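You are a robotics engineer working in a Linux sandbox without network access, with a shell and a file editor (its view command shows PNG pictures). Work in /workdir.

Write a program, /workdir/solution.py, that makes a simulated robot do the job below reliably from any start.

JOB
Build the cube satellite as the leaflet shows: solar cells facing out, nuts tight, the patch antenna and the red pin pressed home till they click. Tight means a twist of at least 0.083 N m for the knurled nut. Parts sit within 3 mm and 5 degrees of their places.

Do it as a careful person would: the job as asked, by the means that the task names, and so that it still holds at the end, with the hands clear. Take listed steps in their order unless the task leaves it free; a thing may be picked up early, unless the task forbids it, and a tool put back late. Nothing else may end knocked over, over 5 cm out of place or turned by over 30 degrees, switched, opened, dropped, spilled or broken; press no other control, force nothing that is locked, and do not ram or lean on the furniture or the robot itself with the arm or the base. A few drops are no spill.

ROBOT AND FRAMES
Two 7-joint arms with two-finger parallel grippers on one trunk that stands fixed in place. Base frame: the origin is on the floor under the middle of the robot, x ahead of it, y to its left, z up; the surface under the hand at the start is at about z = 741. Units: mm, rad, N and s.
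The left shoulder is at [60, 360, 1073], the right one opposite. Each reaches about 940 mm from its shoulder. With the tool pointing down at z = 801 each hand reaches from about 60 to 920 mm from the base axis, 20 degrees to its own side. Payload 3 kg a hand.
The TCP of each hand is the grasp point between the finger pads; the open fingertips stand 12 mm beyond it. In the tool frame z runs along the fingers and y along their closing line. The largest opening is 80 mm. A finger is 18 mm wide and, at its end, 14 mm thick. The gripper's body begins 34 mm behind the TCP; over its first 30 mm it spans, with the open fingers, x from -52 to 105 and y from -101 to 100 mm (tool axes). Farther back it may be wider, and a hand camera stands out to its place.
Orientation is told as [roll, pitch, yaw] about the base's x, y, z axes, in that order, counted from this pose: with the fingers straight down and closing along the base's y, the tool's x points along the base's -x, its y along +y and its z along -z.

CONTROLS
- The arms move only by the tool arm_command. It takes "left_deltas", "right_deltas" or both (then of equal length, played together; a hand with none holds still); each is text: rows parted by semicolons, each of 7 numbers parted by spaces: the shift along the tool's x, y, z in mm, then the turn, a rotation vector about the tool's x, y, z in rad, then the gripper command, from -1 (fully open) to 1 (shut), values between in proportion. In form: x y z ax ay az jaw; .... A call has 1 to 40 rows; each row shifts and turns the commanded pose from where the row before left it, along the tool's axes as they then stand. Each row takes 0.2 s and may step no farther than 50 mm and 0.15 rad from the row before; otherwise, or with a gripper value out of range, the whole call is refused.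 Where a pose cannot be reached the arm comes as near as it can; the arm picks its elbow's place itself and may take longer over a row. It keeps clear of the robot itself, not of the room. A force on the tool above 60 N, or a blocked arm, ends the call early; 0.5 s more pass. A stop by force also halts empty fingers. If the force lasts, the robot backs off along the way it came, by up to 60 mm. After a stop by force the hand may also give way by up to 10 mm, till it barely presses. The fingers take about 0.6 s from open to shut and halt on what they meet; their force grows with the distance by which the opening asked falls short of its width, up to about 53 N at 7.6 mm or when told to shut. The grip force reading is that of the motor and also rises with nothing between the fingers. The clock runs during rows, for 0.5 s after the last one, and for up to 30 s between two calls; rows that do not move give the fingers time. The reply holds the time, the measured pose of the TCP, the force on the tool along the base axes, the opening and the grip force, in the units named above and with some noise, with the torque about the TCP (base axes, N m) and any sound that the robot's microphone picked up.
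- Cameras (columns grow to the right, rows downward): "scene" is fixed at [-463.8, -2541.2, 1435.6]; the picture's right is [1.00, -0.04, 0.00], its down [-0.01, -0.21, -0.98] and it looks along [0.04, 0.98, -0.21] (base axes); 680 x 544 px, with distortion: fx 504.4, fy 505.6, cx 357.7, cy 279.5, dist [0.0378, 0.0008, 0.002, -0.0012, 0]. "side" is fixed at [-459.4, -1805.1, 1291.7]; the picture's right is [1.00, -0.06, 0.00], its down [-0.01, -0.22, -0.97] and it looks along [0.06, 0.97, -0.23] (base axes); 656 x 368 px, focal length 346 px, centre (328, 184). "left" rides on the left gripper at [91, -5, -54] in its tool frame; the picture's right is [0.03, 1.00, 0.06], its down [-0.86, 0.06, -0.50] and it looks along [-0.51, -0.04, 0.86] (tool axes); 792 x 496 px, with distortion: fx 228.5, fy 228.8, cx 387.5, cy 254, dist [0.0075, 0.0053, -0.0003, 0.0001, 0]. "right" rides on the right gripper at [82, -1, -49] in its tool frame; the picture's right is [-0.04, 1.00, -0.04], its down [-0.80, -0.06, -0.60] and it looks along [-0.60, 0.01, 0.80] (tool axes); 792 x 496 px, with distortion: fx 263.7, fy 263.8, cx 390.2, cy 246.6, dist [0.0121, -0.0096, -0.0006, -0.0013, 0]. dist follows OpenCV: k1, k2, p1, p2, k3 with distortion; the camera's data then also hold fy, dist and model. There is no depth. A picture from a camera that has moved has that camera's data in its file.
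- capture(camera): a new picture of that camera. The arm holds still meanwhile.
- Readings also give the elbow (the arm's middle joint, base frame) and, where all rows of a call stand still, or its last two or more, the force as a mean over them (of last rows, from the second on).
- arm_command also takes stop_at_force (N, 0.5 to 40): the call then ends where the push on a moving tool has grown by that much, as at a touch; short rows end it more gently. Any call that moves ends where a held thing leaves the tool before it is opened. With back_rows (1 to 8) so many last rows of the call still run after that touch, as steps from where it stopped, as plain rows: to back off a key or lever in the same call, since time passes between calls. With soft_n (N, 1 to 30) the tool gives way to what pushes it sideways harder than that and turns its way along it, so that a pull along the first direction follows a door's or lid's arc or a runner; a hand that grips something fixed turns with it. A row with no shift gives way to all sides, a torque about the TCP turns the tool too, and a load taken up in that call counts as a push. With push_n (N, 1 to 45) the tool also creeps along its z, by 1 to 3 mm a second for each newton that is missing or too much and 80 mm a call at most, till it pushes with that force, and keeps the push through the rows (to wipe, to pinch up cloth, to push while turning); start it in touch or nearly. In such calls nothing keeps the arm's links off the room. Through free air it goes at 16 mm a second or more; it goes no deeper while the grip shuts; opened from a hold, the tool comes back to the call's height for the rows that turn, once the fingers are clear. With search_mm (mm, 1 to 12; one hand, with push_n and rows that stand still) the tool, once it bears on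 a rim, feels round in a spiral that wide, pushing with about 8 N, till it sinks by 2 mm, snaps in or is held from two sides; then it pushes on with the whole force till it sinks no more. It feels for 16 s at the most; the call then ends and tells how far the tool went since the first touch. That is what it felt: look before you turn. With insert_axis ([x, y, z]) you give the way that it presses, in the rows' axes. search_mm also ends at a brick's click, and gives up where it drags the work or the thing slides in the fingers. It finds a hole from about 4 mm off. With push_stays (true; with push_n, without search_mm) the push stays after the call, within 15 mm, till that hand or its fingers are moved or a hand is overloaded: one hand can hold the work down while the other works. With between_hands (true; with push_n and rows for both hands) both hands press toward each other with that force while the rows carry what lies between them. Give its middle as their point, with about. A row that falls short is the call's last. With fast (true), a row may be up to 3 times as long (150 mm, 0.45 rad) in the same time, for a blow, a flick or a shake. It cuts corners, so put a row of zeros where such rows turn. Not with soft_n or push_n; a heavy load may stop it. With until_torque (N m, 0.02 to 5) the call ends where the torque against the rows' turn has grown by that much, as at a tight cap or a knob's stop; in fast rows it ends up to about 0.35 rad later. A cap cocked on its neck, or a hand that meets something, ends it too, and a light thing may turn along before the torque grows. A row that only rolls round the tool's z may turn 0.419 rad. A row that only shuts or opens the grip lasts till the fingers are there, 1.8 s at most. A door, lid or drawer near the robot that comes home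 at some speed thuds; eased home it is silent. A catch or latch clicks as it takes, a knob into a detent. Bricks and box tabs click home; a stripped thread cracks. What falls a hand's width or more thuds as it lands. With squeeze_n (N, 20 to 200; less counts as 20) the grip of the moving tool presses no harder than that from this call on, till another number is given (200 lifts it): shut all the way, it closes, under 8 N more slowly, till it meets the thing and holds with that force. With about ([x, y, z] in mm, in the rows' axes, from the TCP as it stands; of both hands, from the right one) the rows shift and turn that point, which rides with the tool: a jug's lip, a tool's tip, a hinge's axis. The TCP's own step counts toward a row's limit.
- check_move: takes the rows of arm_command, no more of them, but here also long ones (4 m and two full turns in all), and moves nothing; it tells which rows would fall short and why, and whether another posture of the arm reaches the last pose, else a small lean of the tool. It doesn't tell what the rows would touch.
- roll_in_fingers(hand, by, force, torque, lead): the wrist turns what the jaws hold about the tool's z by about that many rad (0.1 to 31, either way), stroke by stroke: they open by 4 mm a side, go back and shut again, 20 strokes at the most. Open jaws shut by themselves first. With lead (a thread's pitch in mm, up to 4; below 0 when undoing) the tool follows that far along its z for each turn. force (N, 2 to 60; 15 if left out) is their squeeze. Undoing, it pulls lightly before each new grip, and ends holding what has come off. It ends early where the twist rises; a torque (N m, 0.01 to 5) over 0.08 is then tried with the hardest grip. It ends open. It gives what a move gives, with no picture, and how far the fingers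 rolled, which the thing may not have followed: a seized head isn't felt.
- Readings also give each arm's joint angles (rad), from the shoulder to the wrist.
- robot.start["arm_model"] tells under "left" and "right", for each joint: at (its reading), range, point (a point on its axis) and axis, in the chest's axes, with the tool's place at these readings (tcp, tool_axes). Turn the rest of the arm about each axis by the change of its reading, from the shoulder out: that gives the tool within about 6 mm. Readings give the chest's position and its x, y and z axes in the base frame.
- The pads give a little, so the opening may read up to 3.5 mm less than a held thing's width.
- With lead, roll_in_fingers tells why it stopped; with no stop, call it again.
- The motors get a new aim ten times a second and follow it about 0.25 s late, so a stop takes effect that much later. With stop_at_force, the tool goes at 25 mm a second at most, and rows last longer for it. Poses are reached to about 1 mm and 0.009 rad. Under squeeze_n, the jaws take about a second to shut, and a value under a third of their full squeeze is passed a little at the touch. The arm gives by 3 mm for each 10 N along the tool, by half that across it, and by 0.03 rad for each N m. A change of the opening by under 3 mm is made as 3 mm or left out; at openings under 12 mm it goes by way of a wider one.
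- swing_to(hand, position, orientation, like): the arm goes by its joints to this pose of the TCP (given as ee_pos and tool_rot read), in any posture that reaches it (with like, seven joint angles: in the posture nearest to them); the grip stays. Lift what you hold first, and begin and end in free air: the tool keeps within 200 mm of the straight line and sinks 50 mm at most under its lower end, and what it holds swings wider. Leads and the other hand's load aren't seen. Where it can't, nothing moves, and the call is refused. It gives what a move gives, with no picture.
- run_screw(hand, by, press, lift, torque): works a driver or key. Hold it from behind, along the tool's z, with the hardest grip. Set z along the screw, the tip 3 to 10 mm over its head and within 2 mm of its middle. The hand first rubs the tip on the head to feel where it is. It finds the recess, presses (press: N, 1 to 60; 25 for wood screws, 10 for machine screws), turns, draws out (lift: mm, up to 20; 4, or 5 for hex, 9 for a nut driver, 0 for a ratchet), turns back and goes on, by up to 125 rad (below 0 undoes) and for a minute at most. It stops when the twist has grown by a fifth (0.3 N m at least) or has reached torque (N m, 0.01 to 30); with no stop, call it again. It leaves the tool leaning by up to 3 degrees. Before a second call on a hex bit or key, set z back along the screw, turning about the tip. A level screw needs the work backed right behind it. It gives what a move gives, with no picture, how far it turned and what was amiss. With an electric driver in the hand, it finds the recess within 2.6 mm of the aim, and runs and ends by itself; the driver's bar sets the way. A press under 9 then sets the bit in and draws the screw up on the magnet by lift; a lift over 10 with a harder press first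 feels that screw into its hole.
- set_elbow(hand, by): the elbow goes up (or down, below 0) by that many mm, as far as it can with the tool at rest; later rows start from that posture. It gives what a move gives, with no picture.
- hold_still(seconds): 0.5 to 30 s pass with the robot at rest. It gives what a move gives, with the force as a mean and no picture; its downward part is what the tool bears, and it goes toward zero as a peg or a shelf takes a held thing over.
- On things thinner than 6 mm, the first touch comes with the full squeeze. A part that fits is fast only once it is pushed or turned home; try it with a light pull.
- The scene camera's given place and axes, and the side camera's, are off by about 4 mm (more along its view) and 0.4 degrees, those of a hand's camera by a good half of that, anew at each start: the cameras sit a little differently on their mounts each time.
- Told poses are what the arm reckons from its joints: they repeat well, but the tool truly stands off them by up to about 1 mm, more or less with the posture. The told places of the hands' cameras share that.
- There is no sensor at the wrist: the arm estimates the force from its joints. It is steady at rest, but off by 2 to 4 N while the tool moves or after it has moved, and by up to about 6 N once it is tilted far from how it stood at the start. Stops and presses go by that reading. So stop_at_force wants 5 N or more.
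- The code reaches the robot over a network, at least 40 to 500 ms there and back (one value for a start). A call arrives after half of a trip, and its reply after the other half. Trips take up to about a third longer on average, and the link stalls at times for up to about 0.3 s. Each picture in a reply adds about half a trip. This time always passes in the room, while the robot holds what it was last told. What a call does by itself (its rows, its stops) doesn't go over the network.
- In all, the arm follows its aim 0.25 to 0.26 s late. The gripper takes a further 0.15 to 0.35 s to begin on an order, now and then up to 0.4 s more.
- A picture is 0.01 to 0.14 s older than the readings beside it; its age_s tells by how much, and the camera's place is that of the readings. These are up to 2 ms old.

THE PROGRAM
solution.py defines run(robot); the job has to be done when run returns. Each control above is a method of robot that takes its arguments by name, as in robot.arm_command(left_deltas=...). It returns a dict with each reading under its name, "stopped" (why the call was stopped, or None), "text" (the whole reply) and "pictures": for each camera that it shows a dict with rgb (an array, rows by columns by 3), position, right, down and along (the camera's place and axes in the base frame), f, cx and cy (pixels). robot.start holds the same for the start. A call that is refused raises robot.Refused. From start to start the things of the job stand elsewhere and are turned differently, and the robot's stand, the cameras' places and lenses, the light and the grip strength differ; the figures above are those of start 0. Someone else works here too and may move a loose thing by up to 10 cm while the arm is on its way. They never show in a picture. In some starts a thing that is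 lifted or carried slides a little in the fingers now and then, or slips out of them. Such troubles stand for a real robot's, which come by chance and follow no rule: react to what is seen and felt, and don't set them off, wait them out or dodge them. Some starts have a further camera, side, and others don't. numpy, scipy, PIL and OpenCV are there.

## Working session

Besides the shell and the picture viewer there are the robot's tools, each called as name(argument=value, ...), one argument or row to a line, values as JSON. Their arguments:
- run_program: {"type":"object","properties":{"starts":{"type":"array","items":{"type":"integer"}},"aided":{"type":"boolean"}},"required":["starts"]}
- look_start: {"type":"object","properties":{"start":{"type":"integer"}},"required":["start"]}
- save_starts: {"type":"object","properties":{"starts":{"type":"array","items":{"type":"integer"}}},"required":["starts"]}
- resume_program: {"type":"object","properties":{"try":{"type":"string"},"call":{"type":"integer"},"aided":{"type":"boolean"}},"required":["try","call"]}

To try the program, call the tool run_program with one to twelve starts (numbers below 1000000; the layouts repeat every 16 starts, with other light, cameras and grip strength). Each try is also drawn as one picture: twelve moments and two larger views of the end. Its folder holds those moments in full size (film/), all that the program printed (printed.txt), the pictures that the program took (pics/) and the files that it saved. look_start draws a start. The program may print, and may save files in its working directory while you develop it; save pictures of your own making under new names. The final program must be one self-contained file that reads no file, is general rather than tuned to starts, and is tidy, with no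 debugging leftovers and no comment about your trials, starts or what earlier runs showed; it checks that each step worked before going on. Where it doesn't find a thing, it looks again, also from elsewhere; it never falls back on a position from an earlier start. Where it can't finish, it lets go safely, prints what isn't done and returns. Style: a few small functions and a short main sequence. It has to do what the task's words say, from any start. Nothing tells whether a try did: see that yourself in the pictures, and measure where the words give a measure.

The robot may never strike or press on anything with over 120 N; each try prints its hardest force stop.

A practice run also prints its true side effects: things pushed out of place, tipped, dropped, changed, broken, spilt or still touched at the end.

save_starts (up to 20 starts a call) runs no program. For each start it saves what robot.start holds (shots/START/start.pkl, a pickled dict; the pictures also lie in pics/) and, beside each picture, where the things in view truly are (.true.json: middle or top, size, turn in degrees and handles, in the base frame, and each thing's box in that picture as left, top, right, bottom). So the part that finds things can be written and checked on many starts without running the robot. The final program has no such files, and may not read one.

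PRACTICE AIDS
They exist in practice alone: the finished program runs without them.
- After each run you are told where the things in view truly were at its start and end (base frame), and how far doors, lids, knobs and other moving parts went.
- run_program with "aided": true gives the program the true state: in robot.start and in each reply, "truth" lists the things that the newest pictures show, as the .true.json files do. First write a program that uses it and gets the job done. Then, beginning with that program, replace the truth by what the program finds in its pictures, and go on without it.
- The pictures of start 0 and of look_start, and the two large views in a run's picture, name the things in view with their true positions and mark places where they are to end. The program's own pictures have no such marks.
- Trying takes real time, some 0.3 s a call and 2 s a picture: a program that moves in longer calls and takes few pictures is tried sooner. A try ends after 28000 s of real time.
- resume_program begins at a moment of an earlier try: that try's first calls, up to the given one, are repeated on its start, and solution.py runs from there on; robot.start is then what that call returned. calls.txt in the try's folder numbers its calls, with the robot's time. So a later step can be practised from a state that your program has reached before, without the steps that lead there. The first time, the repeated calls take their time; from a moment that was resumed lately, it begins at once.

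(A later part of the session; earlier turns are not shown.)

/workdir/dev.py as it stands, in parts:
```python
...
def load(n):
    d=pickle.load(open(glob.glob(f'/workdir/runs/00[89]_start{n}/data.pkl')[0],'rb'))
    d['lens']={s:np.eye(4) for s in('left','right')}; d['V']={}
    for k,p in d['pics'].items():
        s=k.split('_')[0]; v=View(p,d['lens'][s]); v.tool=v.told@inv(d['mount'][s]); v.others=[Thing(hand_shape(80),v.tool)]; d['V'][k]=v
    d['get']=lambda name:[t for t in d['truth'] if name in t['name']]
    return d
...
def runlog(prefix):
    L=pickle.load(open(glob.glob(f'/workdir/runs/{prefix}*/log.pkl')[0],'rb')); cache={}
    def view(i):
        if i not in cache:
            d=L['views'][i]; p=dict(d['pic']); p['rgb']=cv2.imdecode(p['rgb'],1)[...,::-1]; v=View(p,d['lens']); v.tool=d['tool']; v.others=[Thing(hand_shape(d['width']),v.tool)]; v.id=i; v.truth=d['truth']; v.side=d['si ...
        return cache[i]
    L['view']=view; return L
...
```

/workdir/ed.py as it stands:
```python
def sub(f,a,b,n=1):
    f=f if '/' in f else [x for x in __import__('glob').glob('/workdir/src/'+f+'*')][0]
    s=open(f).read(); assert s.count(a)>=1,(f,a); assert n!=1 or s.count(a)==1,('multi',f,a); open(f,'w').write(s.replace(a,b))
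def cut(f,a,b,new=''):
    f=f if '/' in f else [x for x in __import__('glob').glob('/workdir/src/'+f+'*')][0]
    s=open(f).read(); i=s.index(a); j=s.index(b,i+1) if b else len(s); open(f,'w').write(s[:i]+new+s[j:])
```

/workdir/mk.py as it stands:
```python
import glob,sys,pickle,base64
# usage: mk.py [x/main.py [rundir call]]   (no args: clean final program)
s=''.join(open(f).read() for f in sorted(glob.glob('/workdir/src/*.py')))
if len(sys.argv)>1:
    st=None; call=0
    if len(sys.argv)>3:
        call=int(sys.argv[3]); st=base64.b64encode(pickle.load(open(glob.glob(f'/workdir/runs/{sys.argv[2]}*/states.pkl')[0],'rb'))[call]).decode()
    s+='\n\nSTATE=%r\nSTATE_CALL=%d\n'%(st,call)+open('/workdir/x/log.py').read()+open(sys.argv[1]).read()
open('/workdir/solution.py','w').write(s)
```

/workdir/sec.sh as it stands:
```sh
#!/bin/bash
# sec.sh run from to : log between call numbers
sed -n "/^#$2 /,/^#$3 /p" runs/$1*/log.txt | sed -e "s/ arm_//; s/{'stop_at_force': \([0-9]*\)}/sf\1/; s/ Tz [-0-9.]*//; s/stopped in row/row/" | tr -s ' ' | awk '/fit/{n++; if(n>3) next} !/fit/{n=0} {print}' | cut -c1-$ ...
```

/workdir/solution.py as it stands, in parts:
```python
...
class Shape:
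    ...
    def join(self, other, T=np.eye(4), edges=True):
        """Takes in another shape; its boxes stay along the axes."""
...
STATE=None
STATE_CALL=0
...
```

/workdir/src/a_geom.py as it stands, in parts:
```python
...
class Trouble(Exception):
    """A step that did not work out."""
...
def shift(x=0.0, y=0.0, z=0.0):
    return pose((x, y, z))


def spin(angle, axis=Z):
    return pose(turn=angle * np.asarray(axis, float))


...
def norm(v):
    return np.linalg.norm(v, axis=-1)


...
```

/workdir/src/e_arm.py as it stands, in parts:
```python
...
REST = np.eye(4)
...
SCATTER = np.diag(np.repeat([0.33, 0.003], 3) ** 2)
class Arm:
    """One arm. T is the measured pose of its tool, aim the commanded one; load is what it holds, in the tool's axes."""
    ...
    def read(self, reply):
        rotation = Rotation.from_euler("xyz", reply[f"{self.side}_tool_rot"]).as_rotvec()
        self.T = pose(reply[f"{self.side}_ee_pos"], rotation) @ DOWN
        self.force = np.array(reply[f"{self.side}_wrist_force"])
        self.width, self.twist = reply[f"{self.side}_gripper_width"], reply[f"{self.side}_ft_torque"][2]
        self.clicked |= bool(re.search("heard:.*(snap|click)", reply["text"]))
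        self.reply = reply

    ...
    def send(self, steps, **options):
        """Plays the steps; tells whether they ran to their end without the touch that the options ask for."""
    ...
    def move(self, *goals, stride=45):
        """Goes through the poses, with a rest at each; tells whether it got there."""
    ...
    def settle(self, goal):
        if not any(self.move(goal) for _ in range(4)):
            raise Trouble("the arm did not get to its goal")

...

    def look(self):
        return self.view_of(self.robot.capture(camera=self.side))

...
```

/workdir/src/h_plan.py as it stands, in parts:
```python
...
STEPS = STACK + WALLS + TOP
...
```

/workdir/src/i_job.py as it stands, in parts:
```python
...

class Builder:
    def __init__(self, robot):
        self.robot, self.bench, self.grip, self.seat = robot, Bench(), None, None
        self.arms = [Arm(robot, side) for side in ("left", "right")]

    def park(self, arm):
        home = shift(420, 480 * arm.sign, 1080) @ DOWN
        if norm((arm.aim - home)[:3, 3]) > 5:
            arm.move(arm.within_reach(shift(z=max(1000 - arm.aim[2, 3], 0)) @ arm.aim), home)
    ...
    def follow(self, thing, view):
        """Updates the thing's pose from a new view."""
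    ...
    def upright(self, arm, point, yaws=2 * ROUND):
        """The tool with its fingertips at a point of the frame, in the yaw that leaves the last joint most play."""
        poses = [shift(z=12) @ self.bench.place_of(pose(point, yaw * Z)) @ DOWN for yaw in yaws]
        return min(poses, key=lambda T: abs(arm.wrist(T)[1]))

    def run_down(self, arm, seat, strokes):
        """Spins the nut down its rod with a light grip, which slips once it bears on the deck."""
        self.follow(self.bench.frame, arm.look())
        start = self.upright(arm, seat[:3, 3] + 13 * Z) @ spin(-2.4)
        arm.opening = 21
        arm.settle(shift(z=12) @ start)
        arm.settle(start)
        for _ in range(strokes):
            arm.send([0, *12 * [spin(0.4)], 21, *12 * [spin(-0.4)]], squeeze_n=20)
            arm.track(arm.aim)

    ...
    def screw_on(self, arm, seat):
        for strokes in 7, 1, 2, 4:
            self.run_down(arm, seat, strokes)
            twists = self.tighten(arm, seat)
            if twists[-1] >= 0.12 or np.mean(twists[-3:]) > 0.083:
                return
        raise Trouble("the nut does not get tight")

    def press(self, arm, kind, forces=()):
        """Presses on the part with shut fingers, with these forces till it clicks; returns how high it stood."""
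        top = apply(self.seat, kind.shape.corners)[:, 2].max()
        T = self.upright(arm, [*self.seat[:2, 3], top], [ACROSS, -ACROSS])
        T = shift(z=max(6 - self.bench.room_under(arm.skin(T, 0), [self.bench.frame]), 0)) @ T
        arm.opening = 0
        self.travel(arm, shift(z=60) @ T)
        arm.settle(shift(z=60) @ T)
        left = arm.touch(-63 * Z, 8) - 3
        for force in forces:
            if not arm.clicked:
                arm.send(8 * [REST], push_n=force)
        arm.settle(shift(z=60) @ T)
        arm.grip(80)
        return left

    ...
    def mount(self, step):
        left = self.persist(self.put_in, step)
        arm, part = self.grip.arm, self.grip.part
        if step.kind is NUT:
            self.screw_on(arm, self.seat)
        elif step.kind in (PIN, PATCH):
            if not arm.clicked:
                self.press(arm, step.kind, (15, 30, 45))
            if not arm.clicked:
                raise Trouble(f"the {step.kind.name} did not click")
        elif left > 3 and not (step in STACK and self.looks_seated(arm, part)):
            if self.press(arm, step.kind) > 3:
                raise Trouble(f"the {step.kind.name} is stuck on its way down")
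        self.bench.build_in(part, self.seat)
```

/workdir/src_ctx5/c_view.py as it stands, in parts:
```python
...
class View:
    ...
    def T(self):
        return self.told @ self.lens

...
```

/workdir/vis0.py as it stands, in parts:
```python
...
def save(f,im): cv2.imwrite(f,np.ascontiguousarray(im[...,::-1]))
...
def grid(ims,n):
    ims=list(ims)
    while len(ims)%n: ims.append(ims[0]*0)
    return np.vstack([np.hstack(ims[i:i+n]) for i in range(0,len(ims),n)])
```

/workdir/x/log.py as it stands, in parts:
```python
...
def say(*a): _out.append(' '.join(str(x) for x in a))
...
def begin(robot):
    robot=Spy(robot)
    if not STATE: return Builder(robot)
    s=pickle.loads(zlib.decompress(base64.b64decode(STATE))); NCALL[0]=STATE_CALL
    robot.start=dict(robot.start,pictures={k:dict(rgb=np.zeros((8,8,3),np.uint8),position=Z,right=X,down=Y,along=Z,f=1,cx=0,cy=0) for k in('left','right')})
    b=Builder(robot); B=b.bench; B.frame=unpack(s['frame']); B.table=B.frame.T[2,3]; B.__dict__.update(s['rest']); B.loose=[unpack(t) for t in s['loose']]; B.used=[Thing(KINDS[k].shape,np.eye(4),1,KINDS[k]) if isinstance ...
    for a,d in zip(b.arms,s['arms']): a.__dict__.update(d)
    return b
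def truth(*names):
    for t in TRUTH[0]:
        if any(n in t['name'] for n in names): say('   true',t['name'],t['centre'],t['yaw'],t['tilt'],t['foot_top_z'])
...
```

run_program(
  starts=[33,34,35,36],
  aided=true,
)

```text
start 33: the program ran to its end; ended at 822 s after 333 calls; force stops 0; side effects: none; picture: runs/027_start33/film.png
truly, at the start (base frame, mm): satellite frame middle [641.0, 29.0, 812.0], turned -172.0 degrees; battery board middle [814.0, 366.0, 768.0], turned 49.0 degrees; spacer bar middle [734.0, -138.0, 767.0], turned -72.0 degrees; spacer bar middle [743.0, -183.0, 767.0], turned -98.0 degrees; computer board middle [777.0, 506.0, 768.0], turned -169.0 degrees; spacer bar middle [782.0, -231.0, 767.0], turned 111.0 degrees; spacer bar middle [769.0, -269.0, 767.0], turned 128.0 degrees; radio board middle [700.0, 311.0, 761.0], turned -114.0 degrees; antenna deck middle [670.0, 446.0, 777.0], turned -69.0 degrees; solar panel middle [798.0, 31.0, 800.0], turned -86.0 degrees; solar panel middle [832.0, 33.0, 800.0], turned -86.0 degrees; solar panel middle [866.0, 35.0, 800.0], turned -86.0 degrees; solar panel middle [901.0, 37.0, 800.0], turned -86.0 degrees; knurled nut middle [680.0, -147.0, 761.0], turned -99.0 degrees; knurled nut middle [670.0, -204.0, 761.0], turned -104.0 degrees; knurled nut middle [704.0, -237.0, 761.0], turned 151.0 degrees
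truly, at the end (base frame, mm): satellite frame middle [612.0, 65.0, 812.0], turned -157.0 degrees; battery board middle [611.0, 65.0, 785.0], turned -157.0 degrees; computer board middle [612.0, 66.0, 815.0], turned -157.0 degrees; radio board middle [612.0, 65.0, 838.0], turned -157.0 degrees; antenna deck middle [612.0, 65.0, 856.0], turned -157.0 degrees; solar panel middle [594.0, 108.0, 812.0], turned -157.0 degrees; solar panel middle [569.0, 47.0, 812.0], turned -67.0 degrees; solar panel middle [630.0, 23.0, 812.0], turned 23.0 degrees; solar panel middle [654.0, 84.0, 812.0], turned 113.0 degrees; knurled nut middle [680.0, -147.0, 761.0], turned -99.0 degrees; knurled nut middle [653.0, 51.0, 873.0], turned 69.0 degrees; knurled nut middle [704.0, -237.0, 761.0], turned 151.0 degrees; knurled nut middle [713.0, -291.0, 761.0], turned 24.0 degrees; patch antenna middle [645.0, -255.0, 759.0], turned -68.0 degrees; safety pin middle [760.0, 198.0, 756.0], turned 157.0 degrees; panel rack middle [829.0, 33.0, 761.0], turned -86.0 degrees
^^^^^^^^^^^^^^^^^^^^^^^^
  File "solution.py", line 1250, in follow
    raise Trouble(f"the {thing.kind.name} is not where it was expected")
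<run_path>.Trouble: the frame is not where it was expected

start 34: the program ran to its end; ended at 925 s after 364 calls; force stops 0; side effects: cube deck is still touched; cube nut2 is still touched; picture: runs/027_start34/film.png
truly, at the start (base frame, mm): satellite frame middle [837.0, 9.0, 797.0], turned -30.0 degrees; battery board middle [873.0, 294.0, 754.0], turned -13.0 degrees; spacer bar middle [809.0, -275.0, 753.0], turned 68.0 degrees; spacer bar middle [810.0, -304.0, 753.0], turned -116.0 degrees; computer board middle [857.0, 419.0, 754.0], turned -151.0 degrees; spacer bar middle [815.0, -338.0, 753.0], turned -109.0 degrees; spacer bar middle [800.0, -401.0, 753.0], turned -147.0 degrees; radio board middle [770.0, 246.0, 747.0], turned 104.0 degrees; antenna deck middle [741.0, 400.0, 763.0], turned 93.0 degrees; solar panel middle [707.0, -152.0, 785.0], turned -100.0 degrees; solar panel middle [740.0, -158.0, 785.0], turned -100.0 degrees; solar panel middle [773.0, -164.0, 785.0], turned -100.0 degrees; solar panel middle [806.0, -169.0, 785.0], turned -100.0 degrees; knurled nut middle [749.0, -239.0, 748.0], turned 167.0 degrees; knurled nut middle [711.0, -315.0, 748.0], turned -73.0 degrees; knurled nut middle [736.0, -338.0, 748.0], turned 24.0 degrees
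truly, at the end (base frame, mm): satellite frame middle [566.0, -19.0, 797.0], turned 114.0 degrees; battery board middle [566.0, -19.0, 771.0], turned 114.0 degrees; spacer bar middle [549.0, 9.0, 800.0], turned 114.0 degrees; spacer bar middle [550.0, 8.0, 771.0], turned -66.0 degrees; computer board middle [566.0, -19.0, 799.0], turned 114.0 degrees; spacer bar middle [579.0, -48.0, 801.0], turned -66.0 degrees; spacer bar middle [579.0, -48.0, 772.0], turned 114.0 degrees; radio board middle [566.0, -18.0, 822.0], turned 114.0 degrees; antenna deck middle [565.0, -18.0, 839.0], turned 113.0 degrees; solar panel middle [607.0, 0.0, 798.0], turned 114.0 degrees; solar panel middle [525.0, -37.0, 796.0], turned -66.0 degrees; solar panel middle [585.0, -60.0, 797.0], turned 24.0 degrees; solar panel middle [548.0, 23.0, 796.0], turned -156.0 degrees; knurled nut middle [747.0, -267.0, 748.0], turned 176.0 degrees; knurled nut middle [551.0, -59.0, 853.0], turned -83.0 degrees; knurled nut middle [604.0, -36.0, 855.0], turned -73.0 degrees
^^^^^^^^^^^^^^^^^^^^^^^^
  File "solution.py", line 1250, in follow
    raise Trouble(f"the {thing.kind.name} is not where it was expected")
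<run_path>.Trouble: the frame is not where it was expected

start 35: the program ran to its end; ended at 632 s after 273 calls; force stops 0; side effects: cube deck is still touched; picture: runs/027_start35/film.png
truly, at the start (base frame, mm): satellite frame middle [782.0, 80.0, 809.0], turned -107.0 degrees; battery board middle [788.0, -414.0, 765.0], turned -172.0 degrees; spacer bar middle [792.0, 275.0, 765.0], turned 147.0 degrees; spacer bar middle [755.0, 303.0, 765.0], turned -180.0 degrees; computer board middle [789.0, -287.0, 765.0], turned 130.0 degrees; spacer bar middle [713.0, 297.0, 765.0], turned -21.0 degrees; spacer bar middle [659.0, 287.0, 765.0], turned -180.0 degrees; radio board middle [646.0, -399.0, 759.0], turned -42.0 degrees; antenna deck middle [668.0, -274.0, 775.0], turned -93.0 degrees; solar panel middle [732.0, -65.0, 797.0], turned -101.0 degrees; solar panel middle [765.0, -72.0, 797.0], turned -101.0 degrees; solar panel middle [798.0, -79.0, 797.0], turned -101.0 degrees; solar panel middle [831.0, -85.0, 797.0], turned -101.0 degrees; knurled nut middle [800.0, 349.0, 760.0], turned 58.0 degrees; knurled nut middle [753.0, 365.0, 760.0], turned -104.0 degrees; knurled nut middle [700.0, 354.0, 760.0], turned -12.0 degrees
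truly, at the end (base frame, mm): satellite frame middle [711.0, 93.0, 809.0], turned -1.0 degrees; battery board middle [712.0, 93.0, 782.0], turned -1.0 degrees; spacer bar middle [743.0, 96.0, 812.0], turned -1.0 degrees; spacer bar middle [679.0, 93.0, 812.0], turned 179.0 degrees; computer board middle [711.0, 93.0, 811.0], turned 0.0 degrees; spacer bar middle [743.0, 97.0, 784.0], turned 180.0 degrees; spacer bar middle [680.0, 93.0, 784.0], turned 179.0 degrees; radio board middle [712.0, 93.0, 834.0], turned 0.0 degrees; antenna deck middle [712.0, 93.0, 851.0], turned -1.0 degrees; solar panel middle [710.0, 48.0, 809.0], turned -1.0 degrees; solar panel middle [757.0, 92.0, 809.0], turned 89.0 degrees; solar panel middle [666.0, 93.0, 809.0], turned -91.0 degrees; solar panel middle [711.0, 138.0, 809.0], turned 179.0 degrees; knurled nut middle [811.0, 368.0, 760.0], turned 53.0 degrees; knurled nut middle [766.0, 387.0, 760.0], turned -108.0 degrees; knurled nut middle [713.0, 380.0, 760.0], turned -16.0 degrees
^^^^^^^^^^^^^^^^^^^^^^^^
  File "solution.py", line 1250, in follow
    raise Trouble(f"the {thing.kind.name} is not where it was expected")
<run_path>.Trouble: the frame is not where it was expected

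start 36: the program ran to its end; ended at 690 s after 266 calls; force stops 0; side effects: none; picture: runs/027_start36/film.png
truly, at the start (base frame, mm): satellite frame middle [668.0, 68.0, 792.0], turned 22.0 degrees; battery board middle [735.0, 299.0, 750.0], turned 101.0 degrees; spacer bar middle [765.0, -185.0, 749.0], turned 128.0 degrees; spacer bar middle [769.0, -242.0, 749.0], turned -1.0 degrees; computer board middle [724.0, 412.0, 750.0], turned -169.0 degrees; spacer bar middle [831.0, -268.0, 749.0], turned 130.0 degrees; spacer bar middle [861.0, -296.0, 749.0], turned 105.0 degrees; radio board middle [598.0, 287.0, 743.0], turned 76.0 degrees; antenna deck middle [600.0, 404.0, 759.0], turned 51.0 degrees; solar panel middle [752.0, -47.0, 781.0], turned -73.0 degrees; solar panel middle [784.0, -38.0, 781.0], turned -73.0 degrees; solar panel middle [815.0, -28.0, 781.0], turned -73.0 degrees; solar panel middle [846.0, -19.0, 781.0], turned -73.0 degrees; knurled nut middle [722.0, -246.0, 744.0], turned 103.0 degrees; knurled nut middle [740.0, -301.0, 744.0], turned -123.0 degrees; knurled nut middle [767.0, -337.0, 744.0], turned 2.0 degrees
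truly, at the end (base frame, mm): satellite frame middle [620.0, 102.0, 792.0], turned 7.0 degrees; battery board middle [621.0, 102.0, 766.0], turned 7.0 degrees; spacer bar middle [651.0, 109.0, 768.0], turned -173.0 degrees; computer board middle [621.0, 102.0, 794.0], turned 7.0 degrees; spacer bar middle [590.0, 98.0, 796.0], turned -173.0 degrees; radio board middle [621.0, 102.0, 816.0], turned 7.0 degrees; antenna deck middle [600.0, 404.0, 759.0], turned 51.0 degrees; solar panel middle [626.0, 58.0, 792.0], turned 7.0 degrees; solar panel middle [615.0, 145.0, 792.0], turned -173.0 degrees; solar panel middle [577.0, 96.0, 792.0], turned -83.0 degrees; solar panel middle [664.0, 107.0, 792.0], turned 97.0 degrees; knurled nut middle [722.0, -246.0, 744.0], turned 103.0 degrees; knurled nut middle [740.0, -301.0, 744.0], turned -123.0 degrees; knurled nut middle [767.0, -337.0, 744.0], turned 2.0 degrees; knurled nut middle [804.0, -330.0, 744.0], turned -29.0 degrees; patch antenna middle [720.0, -345.0, 742.0], turned -60.0 degrees
^^^^^^^^^^^^^^^^^^^^^^^^^^^^^^^^^^^^^^^
  File "solution.py", line 1037, in dragging
    raise Trouble("the rack cannot be slid to its place")
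<run_path>.Trouble: the rack cannot be slid to its place
```

```bash
cd /workdir; for s in 33 34 35 36; do echo == $s; grep -E "^PRINT|   nut" runs/027_start$s/log.txt | cut -c1-200; grep STATE runs/027_start$s/log.txt | tail -1; done; tail -45 runs/027_start35/log.txt | head -28 | cut -c1-170
```

```text
== 33
PRINT Looking again, as a thing slipped from the fingers
   nut before run-down [(226.0, [864.0, 881.0])] frame [([612.0, 65.0, 812.0], -157.0)]
   nut before [(226.0, [864.0, 881.0])] frame [([612.0, 65.0, 812.0], -157.0)]
    nuts('before run-down'); arm.look(); nuts('before'); r=_tighten(b,arm,seat); arm.look(); nuts('after',np.array(r).round(3).tolist()); return r
=== STATE step11 call 308 t 730.2 649.8 real 730
== 34
   nut before run-down [(183.0, [845.0, 861.0])] frame [([639.0, -10.0, 797.0], 0.0)]
   nut before [(183.0, [845.0, 861.0])] frame [([639.0, -10.0, 797.0], 0.0)]
   nut after [0.385] [(139.0, [845.0, 861.0])] frame [([639.0, -10.0, 797.0], 0.0)]
   nut before run-down [(139.0, [845.0, 861.0]), (179.0, [845.0, 861.0])] frame [([640.0, -10.0, 797.0], 0.0)]
   nut before [(139.0, [845.0, 861.0])] frame [([640.0, -10.0, 797.0], 0.0)]
   nut after [0.331] [(139.0, [845.0, 861.0]), (137.0, [845.0, 861.0])] frame [([639.0, -9.0, 797.0], -2.0)]
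   nut before run-down [(163.0, [845.0, 862.0]), (172.0, [846.0, 863.0])] frame [([566.0, -19.0, 797.0], 114.0)]
   nut before [(163.0, [845.0, 862.0]), (173.0, [846.0, 863.0])] frame [([566.0, -19.0, 797.0], 114.0)]
    nuts('before run-down'); arm.look(); nuts('before'); r=_tighten(b,arm,seat); arm.look(); nuts('after',np.array(r).round(3).tolist()); return r
=== STATE step13 call 337 t 621.5 830.5 real 1068
== 35
   nut before run-down [] frame [([711.0, 93.0, 809.0], -1.0)]
   nut before [] frame [([711.0, 93.0, 809.0], -1.0)]
    nuts('before run-down'); arm.look(); nuts('before'); r=_tighten(b,arm,seat); arm.look(); nuts('after',np.array(r).round(3).tolist()); return r
=== STATE step11 call 247 t 491.5 546.6 real 548
== 36
PRINT Looking again, as there is no room for the frame and the rack within reach
PRINT Looking again, as there is no room for the frame and the rack within reach
PRINT Looking again, as the rack cannot be slid to its place
PRINT Looking again, as the rack cannot be slid to its place
PRINT Looking again, as the rack cannot be slid to its place
=== STATE step10 call 237 t 596.9 585.5 real 824
   fit 315 follow frame [60] sup 0.65 at [648.5   89.17 747.18] -91.1 moved [ 0.29 -0.11 -0.03] [-0.   -0.   -0.05]
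   fit 316 follow frame [60] sup 0.65 at [648.5   89.17 747.18] -91.1 moved [ 0.29 -0.11 -0.03] [-0.   -0.   -0.05]
#262 l arm_  [677.7 120.3 891.6] F [ 0.8 -0.4  1.5] Tz 0.15 w 20.8 0.1 
#263 l arm_  [677.8 120.5 892.8] F [ 1.1 -1.   0.2] Tz 0.14 w 20.8 0.1 
#264 l arm_  [678.1 120.4 881.3] F [ 1.6 -1.   0.9] Tz 0.19 w 20.8 0.1 
#265 l arm_ {'squeeze_n': 20} [678.4 120.1 881.5] F [ 1.5 -0.4  0.2] Tz -0.01 w 20.5 0.0 
#266 l arm_ {'squeeze_n': 20} [678.1 120.2 881.5] F [ 0.4 -0.8 -0.4] Tz 0.1 w 21.1 0.0 
#267 l arm_ {'squeeze_n': 20} [678.3 122.8 880.7] F [1.5 0.7 0.9] Tz 0.15 w 20.8 0.1 
#268 l arm_ {'squeeze_n': 20} [677.8 120.4 881. ] F [0.8 0.5 2.6] Tz 0.2 w 21.4 0.2 
#269 l arm_ {'squeeze_n': 20} [678.1 120.4 881.2] F [-0.7  0.  -0.4] Tz 0.18 w 21.4 0.1 
#270 l arm_ {'squeeze_n': 20} [677.9 120.6 881.5] F [-0.2 -0.3  1.5] Tz 0.11 w 21.1 0.0 
#271 l arm_ {'squeeze_n': 20} [678.  120.4 881.4] F [ 1.4 -2.2  2.7] Tz 0.0 w 21.1 0.0 
   nut before run-down [] frame [([711.0, 93.0, 809.0], -1.0)]
#272 view 61 left
   nut before [] frame [([711.0, 93.0, 809.0], -1.0)]
#273 view 62 left
   fit 317 follow frame [62] sup 0.06 at [648.54  89.37 747.19] -91.1 moved [-0.21  0.03  0.02] [-0.   -0.   -0.05]
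   fit 318 follow frame [62] sup 0.07 at [648.8   91.65 747.2 ] -91.1 moved [-2.48  0.25  0.02] [-0.   -0.    0.02]
   fit 319 follow frame [62] sup 0.05 at [641.16  97.74 747.18] -110.6 moved [-5.35 -9.94  0.  ] [ 0.   -0.    0.43]
   fit 320 follow frame [62] sup 0.08 at [642.3   96.17 747.17] -105.5 moved [-5.01 -7.9  -0.  ] [ 0.   -0.    0.53]
   fit 321 follow frame [62] sup 0.06 at [643.34  85.32 747.18] -100.4 moved [ 4.77 -4.33  0.  ] [0.   0.   0.68]
   fit 322 follow frame [62] sup 0.08 at [643.24  92.52 747.18] -95.4 moved [-2.77 -5.59 -0.  ] [ 0.   -0.    0.72]
   fit 323 follow frame [62] sup 0.08 at [647.7  94.4 747.2] -91.1 moved [-5.22 -0.9   0.02] [ 0.   -0.   -0.01]
   fit 324 follow frame [62] sup 0.07 at [653.29  90.49 747.19] -86.6 moved [-0.99  4.87  0.01] [-0.    0.   -0.55]
   fit 325 follow frame [62] sup 0.08 at [644.08  87.01 747.17] -80.4 moved [ 1.45 -4.7  -0.01] [0.   0.   0.69]
   fit 326 follow frame [62] sup 0.09 at [643.51  85.98 747.17] -76.1 moved [ 1.89 -5.61 -0.01] [ 0.  0. -0.]
   fit 327 follow frame [62] sup 0.07 at [641.27  86.83 747.18] -69.7 moved [-0.14 -7.6   0.  ] [ 0.   -0.    1.42]
File "solution.py", line 1552, in main
```

```bash
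cd /workdir && grep -h " roll " runs/01[4-9]*/log.txt runs/02[0-4]*/log.txt | sed 's/ F \[[^]]*\]//' | cut -c1-420 | head -14; echo; grep -B12 "nut before run" runs/027_start33/log.txt | cut -c1-130; grep -A16 -m1 "nut before \[" runs/027_start34/log.txt | grep -v "fit" | cut -c1-130
```

```text
#214 r roll {'by': 12, 'force': 20, 'torque': 0.12, 'lead': 1} [714.4  70.6 880.1] Tz -0.03 w 22.9 0.1 fingers rolled: 12.008 | strokes: 6
#216 r roll {'by': 12, 'force': 20, 'torque': 0.12, 'lead': 1} [714.3  69.9 879.2] Tz 0.03 w 22.9 0.2 fingers rolled: 12.008 | strokes: 5
#218 r roll {'by': 12, 'force': 20, 'torque': 0.12, 'lead': 1} [714.9  68.8 878.1] Tz 0.09 w 23.5 0.1 fingers rolled: 8.343 | strokes: 6 | stopped: the twist at the wrist rose to the torque asked for
#247 r roll {'by': 8, 'force': 20, 'torque': 0.12, 'lead': 0.75} [406.1 324.  915.6] Tz -0.07 w 0.0 0.0 fingers rolled: 0.0 | strokes: 0 | stopped: the jaws are shut, and hold nothing
#249 r roll {'by': 8, 'force': 20, 'torque': 0.12, 'lead': 0.75} [406.1 324.  915.6] Tz -0.07 w 0.0 0.1 fingers rolled: 0.0 | strokes: 0 | stopped: the jaws are shut, and hold nothing
#251 r roll {'by': 1.5, 'force': 20, 'torque': 0.16, 'lead': 0.75} [406.1 324.  915.6] Tz -0.07 w 0.0 0.1 fingers rolled: 0.0 | strokes: 0 | stopped: the jaws are shut, and hold nothing
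#253 r roll {'by': 1.5, 'force': 20, 'torque': 0.2, 'lead': 0.75} [406.1 324.  915.6] Tz -0.07 w 0.0 0.0 fingers rolled: 0.0 | strokes: 0 | stopped: the jaws are shut, and hold nothing
#255 r roll {'by': 1.5, 'force': 20, 'torque': 0.3, 'lead': 0.75} [406.1 324.  915.6] Tz -0.07 w 0.0 0.0 fingers rolled: 0.0 | strokes: 0 | stopped: the jaws are shut, and hold nothing
#257 r roll {'by': 1.5, 'force': 20, 'torque': 0.5, 'lead': 0.75} [406.1 324.  915.6] Tz -0.08 w 0.0 0.0 fingers rolled: 0.0 | strokes: 0 | stopped: the jaws are shut, and hold nothing
#248 r roll {'by': 10, 'force': 20, 'torque': 0.12, 'lead': 0.75} [715.2  69.5 876.5] Tz -0.16 w 0.0 0.0 fingers rolled: 0.0 | strokes: 0 | stopped: the jaws are shut, and hold nothing
#250 r roll {'by': 10, 'force': 20, 'torque': 0.12, 'lead': 0.75} [715.2  69.5 876.5] Tz -0.15 w 0.0 0.0 fingers rolled: 0.0 | strokes: 0 | stopped: the jaws are shut, and hold nothing
#252 r roll {'by': 10, 'force': 20, 'torque': 0.12, 'lead': 0.75} [715.2  69.5 876.5] Tz -0.15 w 0.0 0.0 fingers rolled: 0.0 | strokes: 0 | stopped: the jaws are shut, and hold nothing
#254 r roll {'by': 1.5, 'force': 20, 'torque': 0.16, 'lead': 0.75} [715.2  69.5 876.5] Tz -0.16 w 0.0 0.0 fingers rolled: 0.0 | strokes: 0 | stopped: the jaws are shut, and hold nothing
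#256 r roll {'by': 1.5, 'force': 20, 'torque': 0.2, 'lead': 0.75} [715.2  69.5 876.5] Tz -0.16 w 0.0 0.1 fingers rolled: 0.0 | strokes: 0 | stopped: the jaws are shut, and hold nothing

#322 view 71 right
   fit 356 follow frame [71] sup 0.73 at [620.08 118.83 749.94] -172.6 moved [0.18 0.21 0.03] [ 0.   -0.   -0.12]
   fit 357 follow frame [71] sup 0.72 at [620.04 118.83 749.95] -172.6 moved [0.21 0.2  0.04] [ 0.   -0.   -0.09]
#323 r arm_  [656.1  94.1 898.2] F [-1.8  0.3  0.9] Tz 0.1 w 21.4 0.1 
#324 r arm_  [656.1  93.9 886.6] F [ 0.4 -0.2  2.8] Tz 0.05 w 21.4 0.1 
#325 r arm_ {'squeeze_n': 20} [656.3  93.6 886.8] F [ 0.1 -0.2  4.3] Tz 0.06 w 21.1 0.5 
#326 r arm_ {'squeeze_n': 20} [656.3  93.3 885.8] F [1.2 0.2 0.5] Tz -0.03 w 21.1 0.0 
#327 r arm_ {'squeeze_n': 20} [655.6  93.3 886. ] F [ 0.7 -0.1  1.5] Tz -0.1 w 21.1 0.1 
#328 r arm_ {'squeeze_n': 20} [656.6  94.  885.4] F [1.2 0.9 1.8] Tz -0.01 w 21.1 0.1 
#329 r arm_ {'squeeze_n': 20} [655.5  94.  885.2] F [0.1 1.1 1.1] Tz -0.01 w 21.1 0.0 
#330 r arm_ {'squeeze_n': 20} [656.7  93.7 885.9] F [0.1 0.5 1.6] Tz -0.01 w 21.1 0.1 
#331 r arm_ {'squeeze_n': 20} [656.5  93.7 886.6] F [0.1 1.6 2.2] Tz 0.04 w 21.1 0.2 
   nut before run-down [(226.0, [864.0, 881.0])] frame [([612.0, 65.0, 812.0], -157.0)]
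   nut before [(183.0, [845.0, 861.0])] frame [([639.0, -10.0, 797.0], 0.0)]
#279 view 67 right
#280 r arm_  [606.7  18.8 870.4] F [-0.7  0.9  1.3] Tz -0.07 w 20.8 0.1 
#281 r arm_  [606.8  18.9 865.4] F [-0.5 -0.3  1. ] Tz 0.1 w 20.8 0.1 
#282 r arm_ {'squeeze_n': 200} [606.8  19.  865.4] F [-4.8 -3.7 12.8] Tz 0.09 w 13.9 54.9 
#283 r arm_  [606.8  19.  865.4] F [-5.6 -6.2 14. ] Tz 0.25 w 13.9 54.8 
#284 r arm_  [606.9  19.  865.4] F [-2.  -1.3  9.3] Tz 0.25 w 13.9 54.4 
#285 r arm_  [606.9  19.  865.3] F [-3.1 -2.2 10.5] Tz 0.33 w 13.9 55.0 
#286 r arm_  [606.9  19.  865.3] F [-4.1 -2.9 10.5] Tz 0.3 w 13.9 55.0 
#287 r arm_  [606.9  19.1 865.3] F [-1.7 -2.1 10.2] Tz 0.29 w 13.9 55.1 
#288 r arm_  [606.9  19.1 865.3] F [-5.9 -4.6 11.3] Tz 0.23 w 13.9 54.9 
#289 r arm_  [607.   19.1 865.3] F [-3.7 -4.1 10.1] Tz 0.43 w 13.9 54.7 
#290 r arm_  [607.   19.1 865.3] F [-6.5 -4.4 12.9] Tz 0.61 w 13.9 55.1 
#291 r arm_  [607.   19.1 865.3] F [-3.4 -2.4 10.6] Tz 0.57 w 13.9 55.0 
#292 r arm_  [607.   19.1 865.3] F [-4.1 -3.8 10.9] Tz 0.59 w 13.9 55.1 
```

```bash
cd /workdir && export OMP_NUM_THREADS=1; ./sec.sh 027_start33 309 324 150; ls runs/027_start33/ runs/027_start33/film; python3 - <<'E'
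from dev import *
ims=[]
for r,vs in(('027_start33',(71,72)),('027_start35',(60,61))):
    L=runlog(r)
    for i in vs: ims.append(np.ascontiguousarray(L['view'](i).rgb[::-1,::-1]))
save('v/t.png',grid(ims,2))
E
```

```text
#309 l [ 419.4 479.9 1079.7] F [ 0.1 0.7 -0.5] w 80.1 0.0 
#310 r [ 669.5 -203.2 822. ] F [ 0. -0.1 1.8] w 45.6 0.0 
#311 view 69 right
 fit 339 follow knurled nut [69] sup 0.90 at [ 670.39 -204.11 753.23] -0.0 moved [ 0.81 0.11 -0.01] [0. 0. 0.]
 fit 340 follow knurled nut [69] sup 0.90 at [ 670.39 -204.12 753.23] -0.0 moved [ 0.81 0.1 -0.01] [0. 0. 0.]
#312 r [ 670.3 -204.3 800.4] F [0.1 0.2 1.2] w 23.6 0.1 
#313 r sf10 [ 670.1 -204.4 775.8] F [0.7 0.2 1. ] w 23.6 0.1 
#314 r {'squeeze_n': 200} [ 670.1 -204.5 775.9] F [-0.2 1.3 2. ] w 14.5 35.9 
#315 r [657.9 94.6 917.6] F [-0.5 0.3 0.8] w 14.5 36.4 
#316 view 70 right
 fit 341 firm knurled nut [70] sup 0.82 at [657.46 93.96 895.27] -172.4 moved [-0.1 0.31 -0.03] [-0. -0.06 0. ]
 fit 342 follow frame [70] sup 0.71 at [620.23 119.06 749.91] -172.5 moved [ 0.12 -0.09 0.43] [-0. -0. -0.09]
 fit 343 follow frame [70] sup 0.71 at [620.23 119.06 749.91] -172.5 moved [ 0.12 -0.09 0.43] [-0. -0. -0.09]
#317 r [656.1 94. 907.1] F [0.9 1.2 1.1] w 14.5 36.5 
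#318 r sf12 [656.3 94. 888.3] F [-0.5 -1.4 11. ] w 14.5 36.1 
#319 r [656.3 94. 888.3] F [1.9 0.2 3.4] w 24.5 0.0 
#320 r [656. 94. 933.7] F [-1.4 -1.2 2.1] w 24.5 0.1 
#321 r [656. 94. 933.6] F [-1.3 -1.2 2. ] w 80.1 0.1 
#322 view 71 right
 fit 356 follow frame [71] sup 0.73 at [620.08 118.83 749.94] -172.6 moved [0.18 0.21 0.03] [ 0. -0. -0.12]
 fit 357 follow frame [71] sup 0.72 at [620.04 118.83 749.95] -172.6 moved [0.21 0.2 0.04] [ 0. -0. -0.09]
#323 r [656.1 94.1 898.2] F [-1.8 0.3 0.9] w 21.4 0.1 
#324 r [656.1 93.9 886.6] F [ 0.4 -0.2 2.8] w 21.4 0.1 
runs/027_start33/:
calls.txt
film
film.png
log.pkl
log.txt
pics
printed.txt
solution.py
states.pkl

runs/027_start33/film:
00_0s.png
01_29s.png
02_54s.png
03_121s.png
04_160s.png
05_203s.png
06_256s.png
07_321s.png
08_397s.png
09_544s.png
10_675s.png
11_822s.png
```

View /workdir/v/t.png

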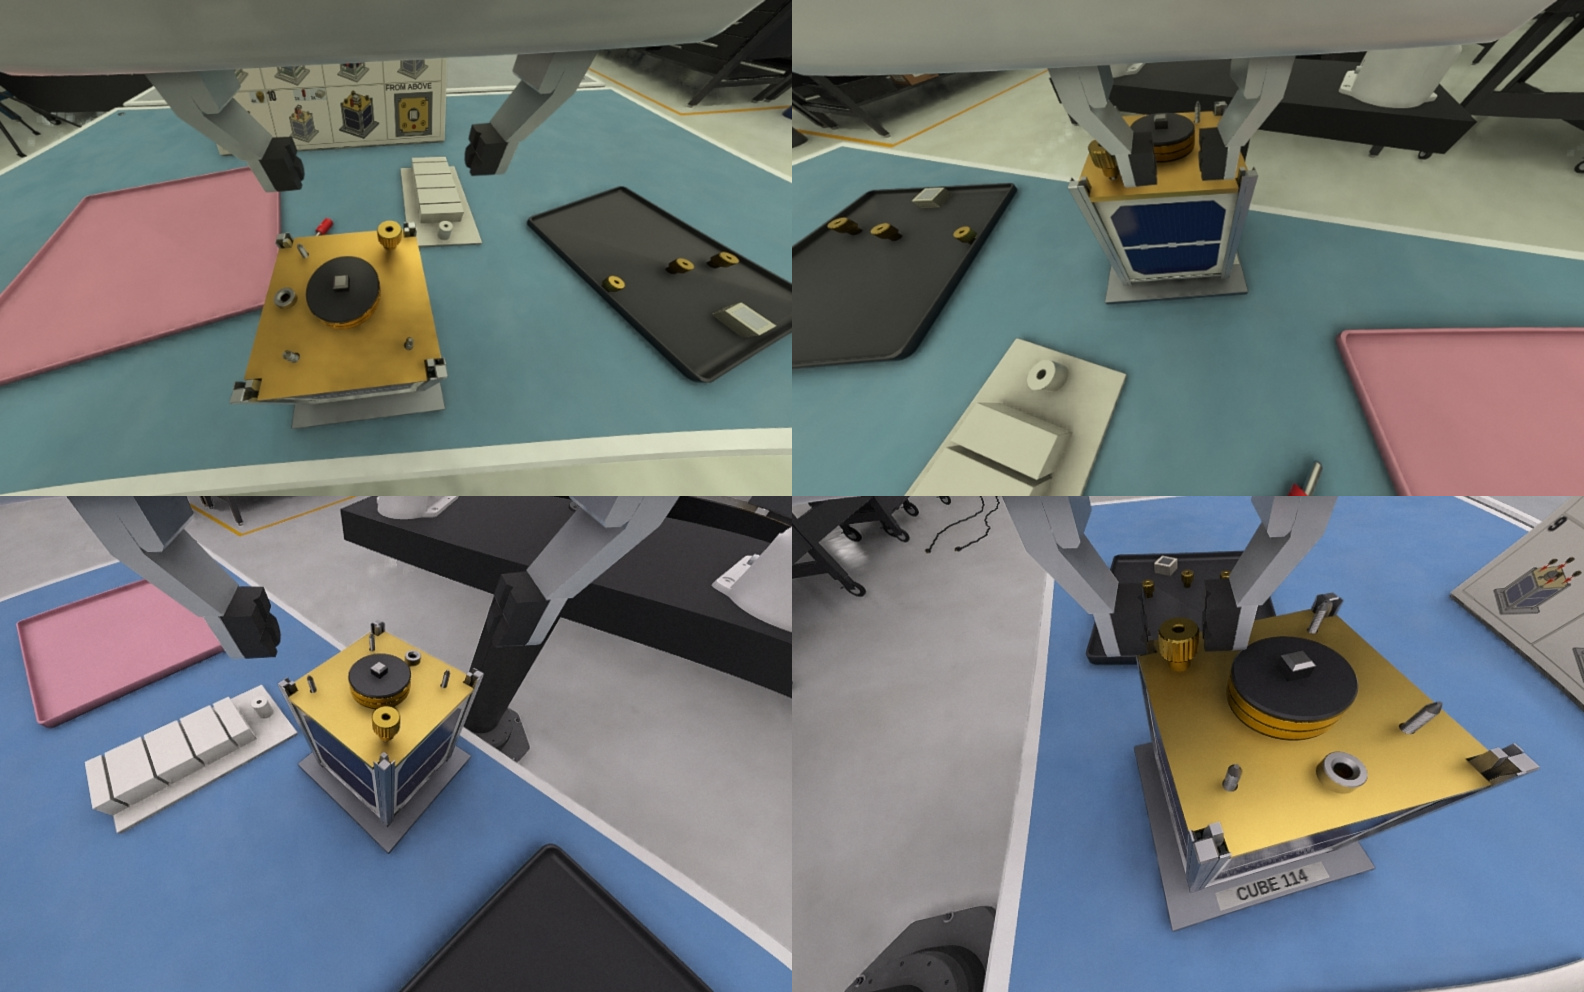

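```bash
cd /workdir && export OMP_NUM_THREADS=1; grep STATE runs/027_start34/log.txt | tail -4; python3 - <<'E'
from ed import *
cut('i_','    def run_down','    def press(','''    def screw_on(self, arm):
        """Turns the nut in strokes short enough to keep the fingers off the deck's disc: briskly first, then by feel."""
        self.follow(self.bench.frame, arm.look())
        outward = np.arctan2(*self.seat[1::-1, 3])
        start = self.upright(arm, self.seat[:3, 3] + 9.5 * Z, [outward, outward + np.pi]) @ spin(-STROKE / 2)
        arm.opening = 21
        arm.settle(shift(z=18) @ start)
        for _ in range(3):
            arm.settle(start)
            arm.send(4 * [0, *4 * [spin(STROKE / 4)], 21, *4 * [spin(-STROKE / 4)]], squeeze_n=20)
        for _ in range(25):
            arm.settle(start)
            if arm.roll(STROKE, TIGHT):
                return arm.move(shift(z=30) @ arm.aim)
        raise Trouble("the nut does not get tight")

''')
sub('i_','self.screw_on(arm, self.seat)','self.screw_on(arm)')
sub('i_','class Builder:','STROKE, TIGHT = 1.4, 0.13\n\n\nclass Builder:')
sub('e_','    def look(self):','''    def roll(self, angle, twist):
        """Turns what is between the fingers by the angle; tells whether the twist was reached before that."""
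        self.read(self.robot.roll_in_fingers(hand=self.side, by=angle, force=20, torque=twist, lead=0.75))
        self.aim, self.doubt = self.T, SCATTER
        return "torque asked" in self.reply["text"]

    def look(self):''')
sub('e_','''        self.force = np.array(reply[f"{self.side}_wrist_force"])
''','')
open('/workdir/x/m10.py','w').write('''
def nuts(arm,*a):
    t=[t for t in TRUTH[0] if 'nut' in t['name'] and norm(t['centre']-arm.T[:3,3])<25]; f=[t for t in TRUTH[0] if 'frame' in t['name']]
    say('   nut',*a,[((x['yaw']-f[0]['yaw'])%360,x['foot_top_z']) for x in t if f],'frame',[(x['centre'],x['yaw']) for x in f],'q7',arm.reply[arm.side+'_joint angles'][6],'t',arm.reply['time_s'],'real %.0f'%(_time.time()-_T0))
_roll=Arm.roll
def roll(arm,*a):
    nuts(arm,'pre'); r=_roll(arm,*a); arm.look(); nuts(arm,'post',r)
    if r:
        arm.send([spin(-0.3),REST]); free=[arm.twist for _ in range(8) if arm.send([spin(0.012)])]
        arm.send([0, shift(z=6), REST], squeeze_n=200)
        tw=[arm.twist for _ in range(16) if arm.send([spin(0.02)])]
        arm.send([shift(z=-6), REST, 21]); arm.aim=arm.T; arm.look(); nuts(arm,'probe',free,tw)
    return r
Arm.roll=roll
_print=print
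def print(*a): say('PRINT',*a)
def main(b):
    B=b.bench
    for step in STEPS[len(B.used):][:2]: b.mount(step)
    for step in STEPS[-2:]: b.mount(step); truth('pin','patch','frame')
''')
E
python3 mk.py x/m10.py 027_start34 $(grep "STATE step11" runs/027_start34/log.txt | awk '{print $5}'); grep "STATE step11" runs/027*/log.txt
```

```text
=== STATE rack call 238 t 552.3 564.6 real 570
=== STATE step11 call 251 t 594.4 569.1 real 597
=== STATE step12 call 295 t 621.5 711.5 real 851
=== STATE step13 call 337 t 621.5 830.5 real 1068
runs/027_start33/log.txt:=== STATE step11 call 308 t 730.2 649.8 real 730
runs/027_start34/log.txt:=== STATE step11 call 251 t 594.4 569.1 real 597
runs/027_start35/log.txt:=== STATE step11 call 247 t 491.5 546.6 real 548
```

```bash
cd /workdir && cat > mk.py <<'E'
import glob,sys,pickle,base64,zlib
# usage: mk.py [x/main.py [rundir label]...]   (no args: clean final program)
s=''.join(open(f).read() for f in sorted(glob.glob('/workdir/src/*.py')))
if len(sys.argv)>1:
    st=[]
    for run,label in zip(sys.argv[2::2],sys.argv[3::2]):
        for call,z in pickle.load(open(glob.glob(f'/workdir/runs/{run}*/states.pkl')[0],'rb')).items():
            if pickle.loads(zlib.decompress(z))['label']==label: st.append((call,base64.b64encode(z).decode())); print(run,label,'call',call)
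    s+='\n\nSTATE=%r\n'%(st,)+open('/workdir/x/log.py').read()+open(sys.argv[1]).read()
open('/workdir/solution.py','w').write(s)
E
python3 - <<'E'
from ed import *
sub('/workdir/x/log.py',"s=pickle.loads(zlib.decompress(base64.b64decode(STATE))); NCALL[0]=STATE_CALL","NCALL[0],s=min(((c,pickle.loads(zlib.decompress(base64.b64decode(z)))) for c,z in STATE),key=lambda x:sum(norm(a['aim'][:3,3]-robot.start[k+'_ee_pos']) for a,k in zip(x[1]['arms'],('left','right'))))")
E
python3 mk.py x/m10.py 027_start33 step11 027_start35 step11
```

```text
027_start33 step11 call 308
027_start35 step11 call 247
```

resume_program(
  try="027_start35",
  call=247,
  aided=true,
)

```text
start 35: the program ran to its end; ended at 1193 s after 251 calls; force stops 0; side effects: none; picture: runs/028_start35/film.png
truly, at the start (base frame, mm): satellite frame middle [782.0, 80.0, 809.0], turned -107.0 degrees; battery board middle [788.0, -414.0, 765.0], turned -172.0 degrees; spacer bar middle [792.0, 275.0, 765.0], turned 147.0 degrees; spacer bar middle [755.0, 303.0, 765.0], turned -180.0 degrees; computer board middle [789.0, -287.0, 765.0], turned 130.0 degrees; spacer bar middle [713.0, 297.0, 765.0], turned -21.0 degrees; spacer bar middle [659.0, 287.0, 765.0], turned -180.0 degrees; radio board middle [646.0, -399.0, 759.0], turned -42.0 degrees; antenna deck middle [668.0, -274.0, 775.0], turned -93.0 degrees; solar panel middle [732.0, -65.0, 797.0], turned -101.0 degrees; solar panel middle [765.0, -72.0, 797.0], turned -101.0 degrees; solar panel middle [798.0, -79.0, 797.0], turned -101.0 degrees; solar panel middle [831.0, -85.0, 797.0], turned -101.0 degrees; knurled nut middle [800.0, 349.0, 760.0], turned 58.0 degrees; knurled nut middle [753.0,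 365.0, 760.0], turned -104.0 degrees; knurled nut middle [700.0, 354.0, 760.0], turned -12.0 degrees
truly, at the end (base frame, mm): satellite frame middle [650.0, 92.0, 809.0], turned -92.0 degrees; battery board middle [651.0, 91.0, 782.0], turned -92.0 degrees; spacer bar middle [653.0, 60.0, 812.0], turned -92.0 degrees; spacer bar middle [651.0, 124.0, 812.0], turned 88.0 degrees; computer board middle [650.0, 92.0, 811.0], turned -91.0 degrees; spacer bar middle [653.0, 60.0, 784.0], turned 89.0 degrees; spacer bar middle [651.0, 123.0, 784.0], turned 88.0 degrees; radio board middle [651.0, 92.0, 833.0], turned -92.0 degrees; antenna deck middle [651.0, 92.0, 851.0], turned -92.0 degrees; solar panel middle [605.0, 93.0, 809.0], turned -92.0 degrees; solar panel middle [649.0, 47.0, 809.0], turned -2.0 degrees; solar panel middle [651.0, 137.0, 809.0], turned 178.0 degrees; solar panel middle [695.0, 91.0, 808.0], turned 88.0 degrees; knurled nut middle [800.0, 349.0, 760.0], turned 58.0 degrees; knurled nut middle [754.0, 365.0, 760.0], turned -104.0 degrees; knurled nut middle [682.0, 59.0, 865.0], turned -41.0 degrees
```

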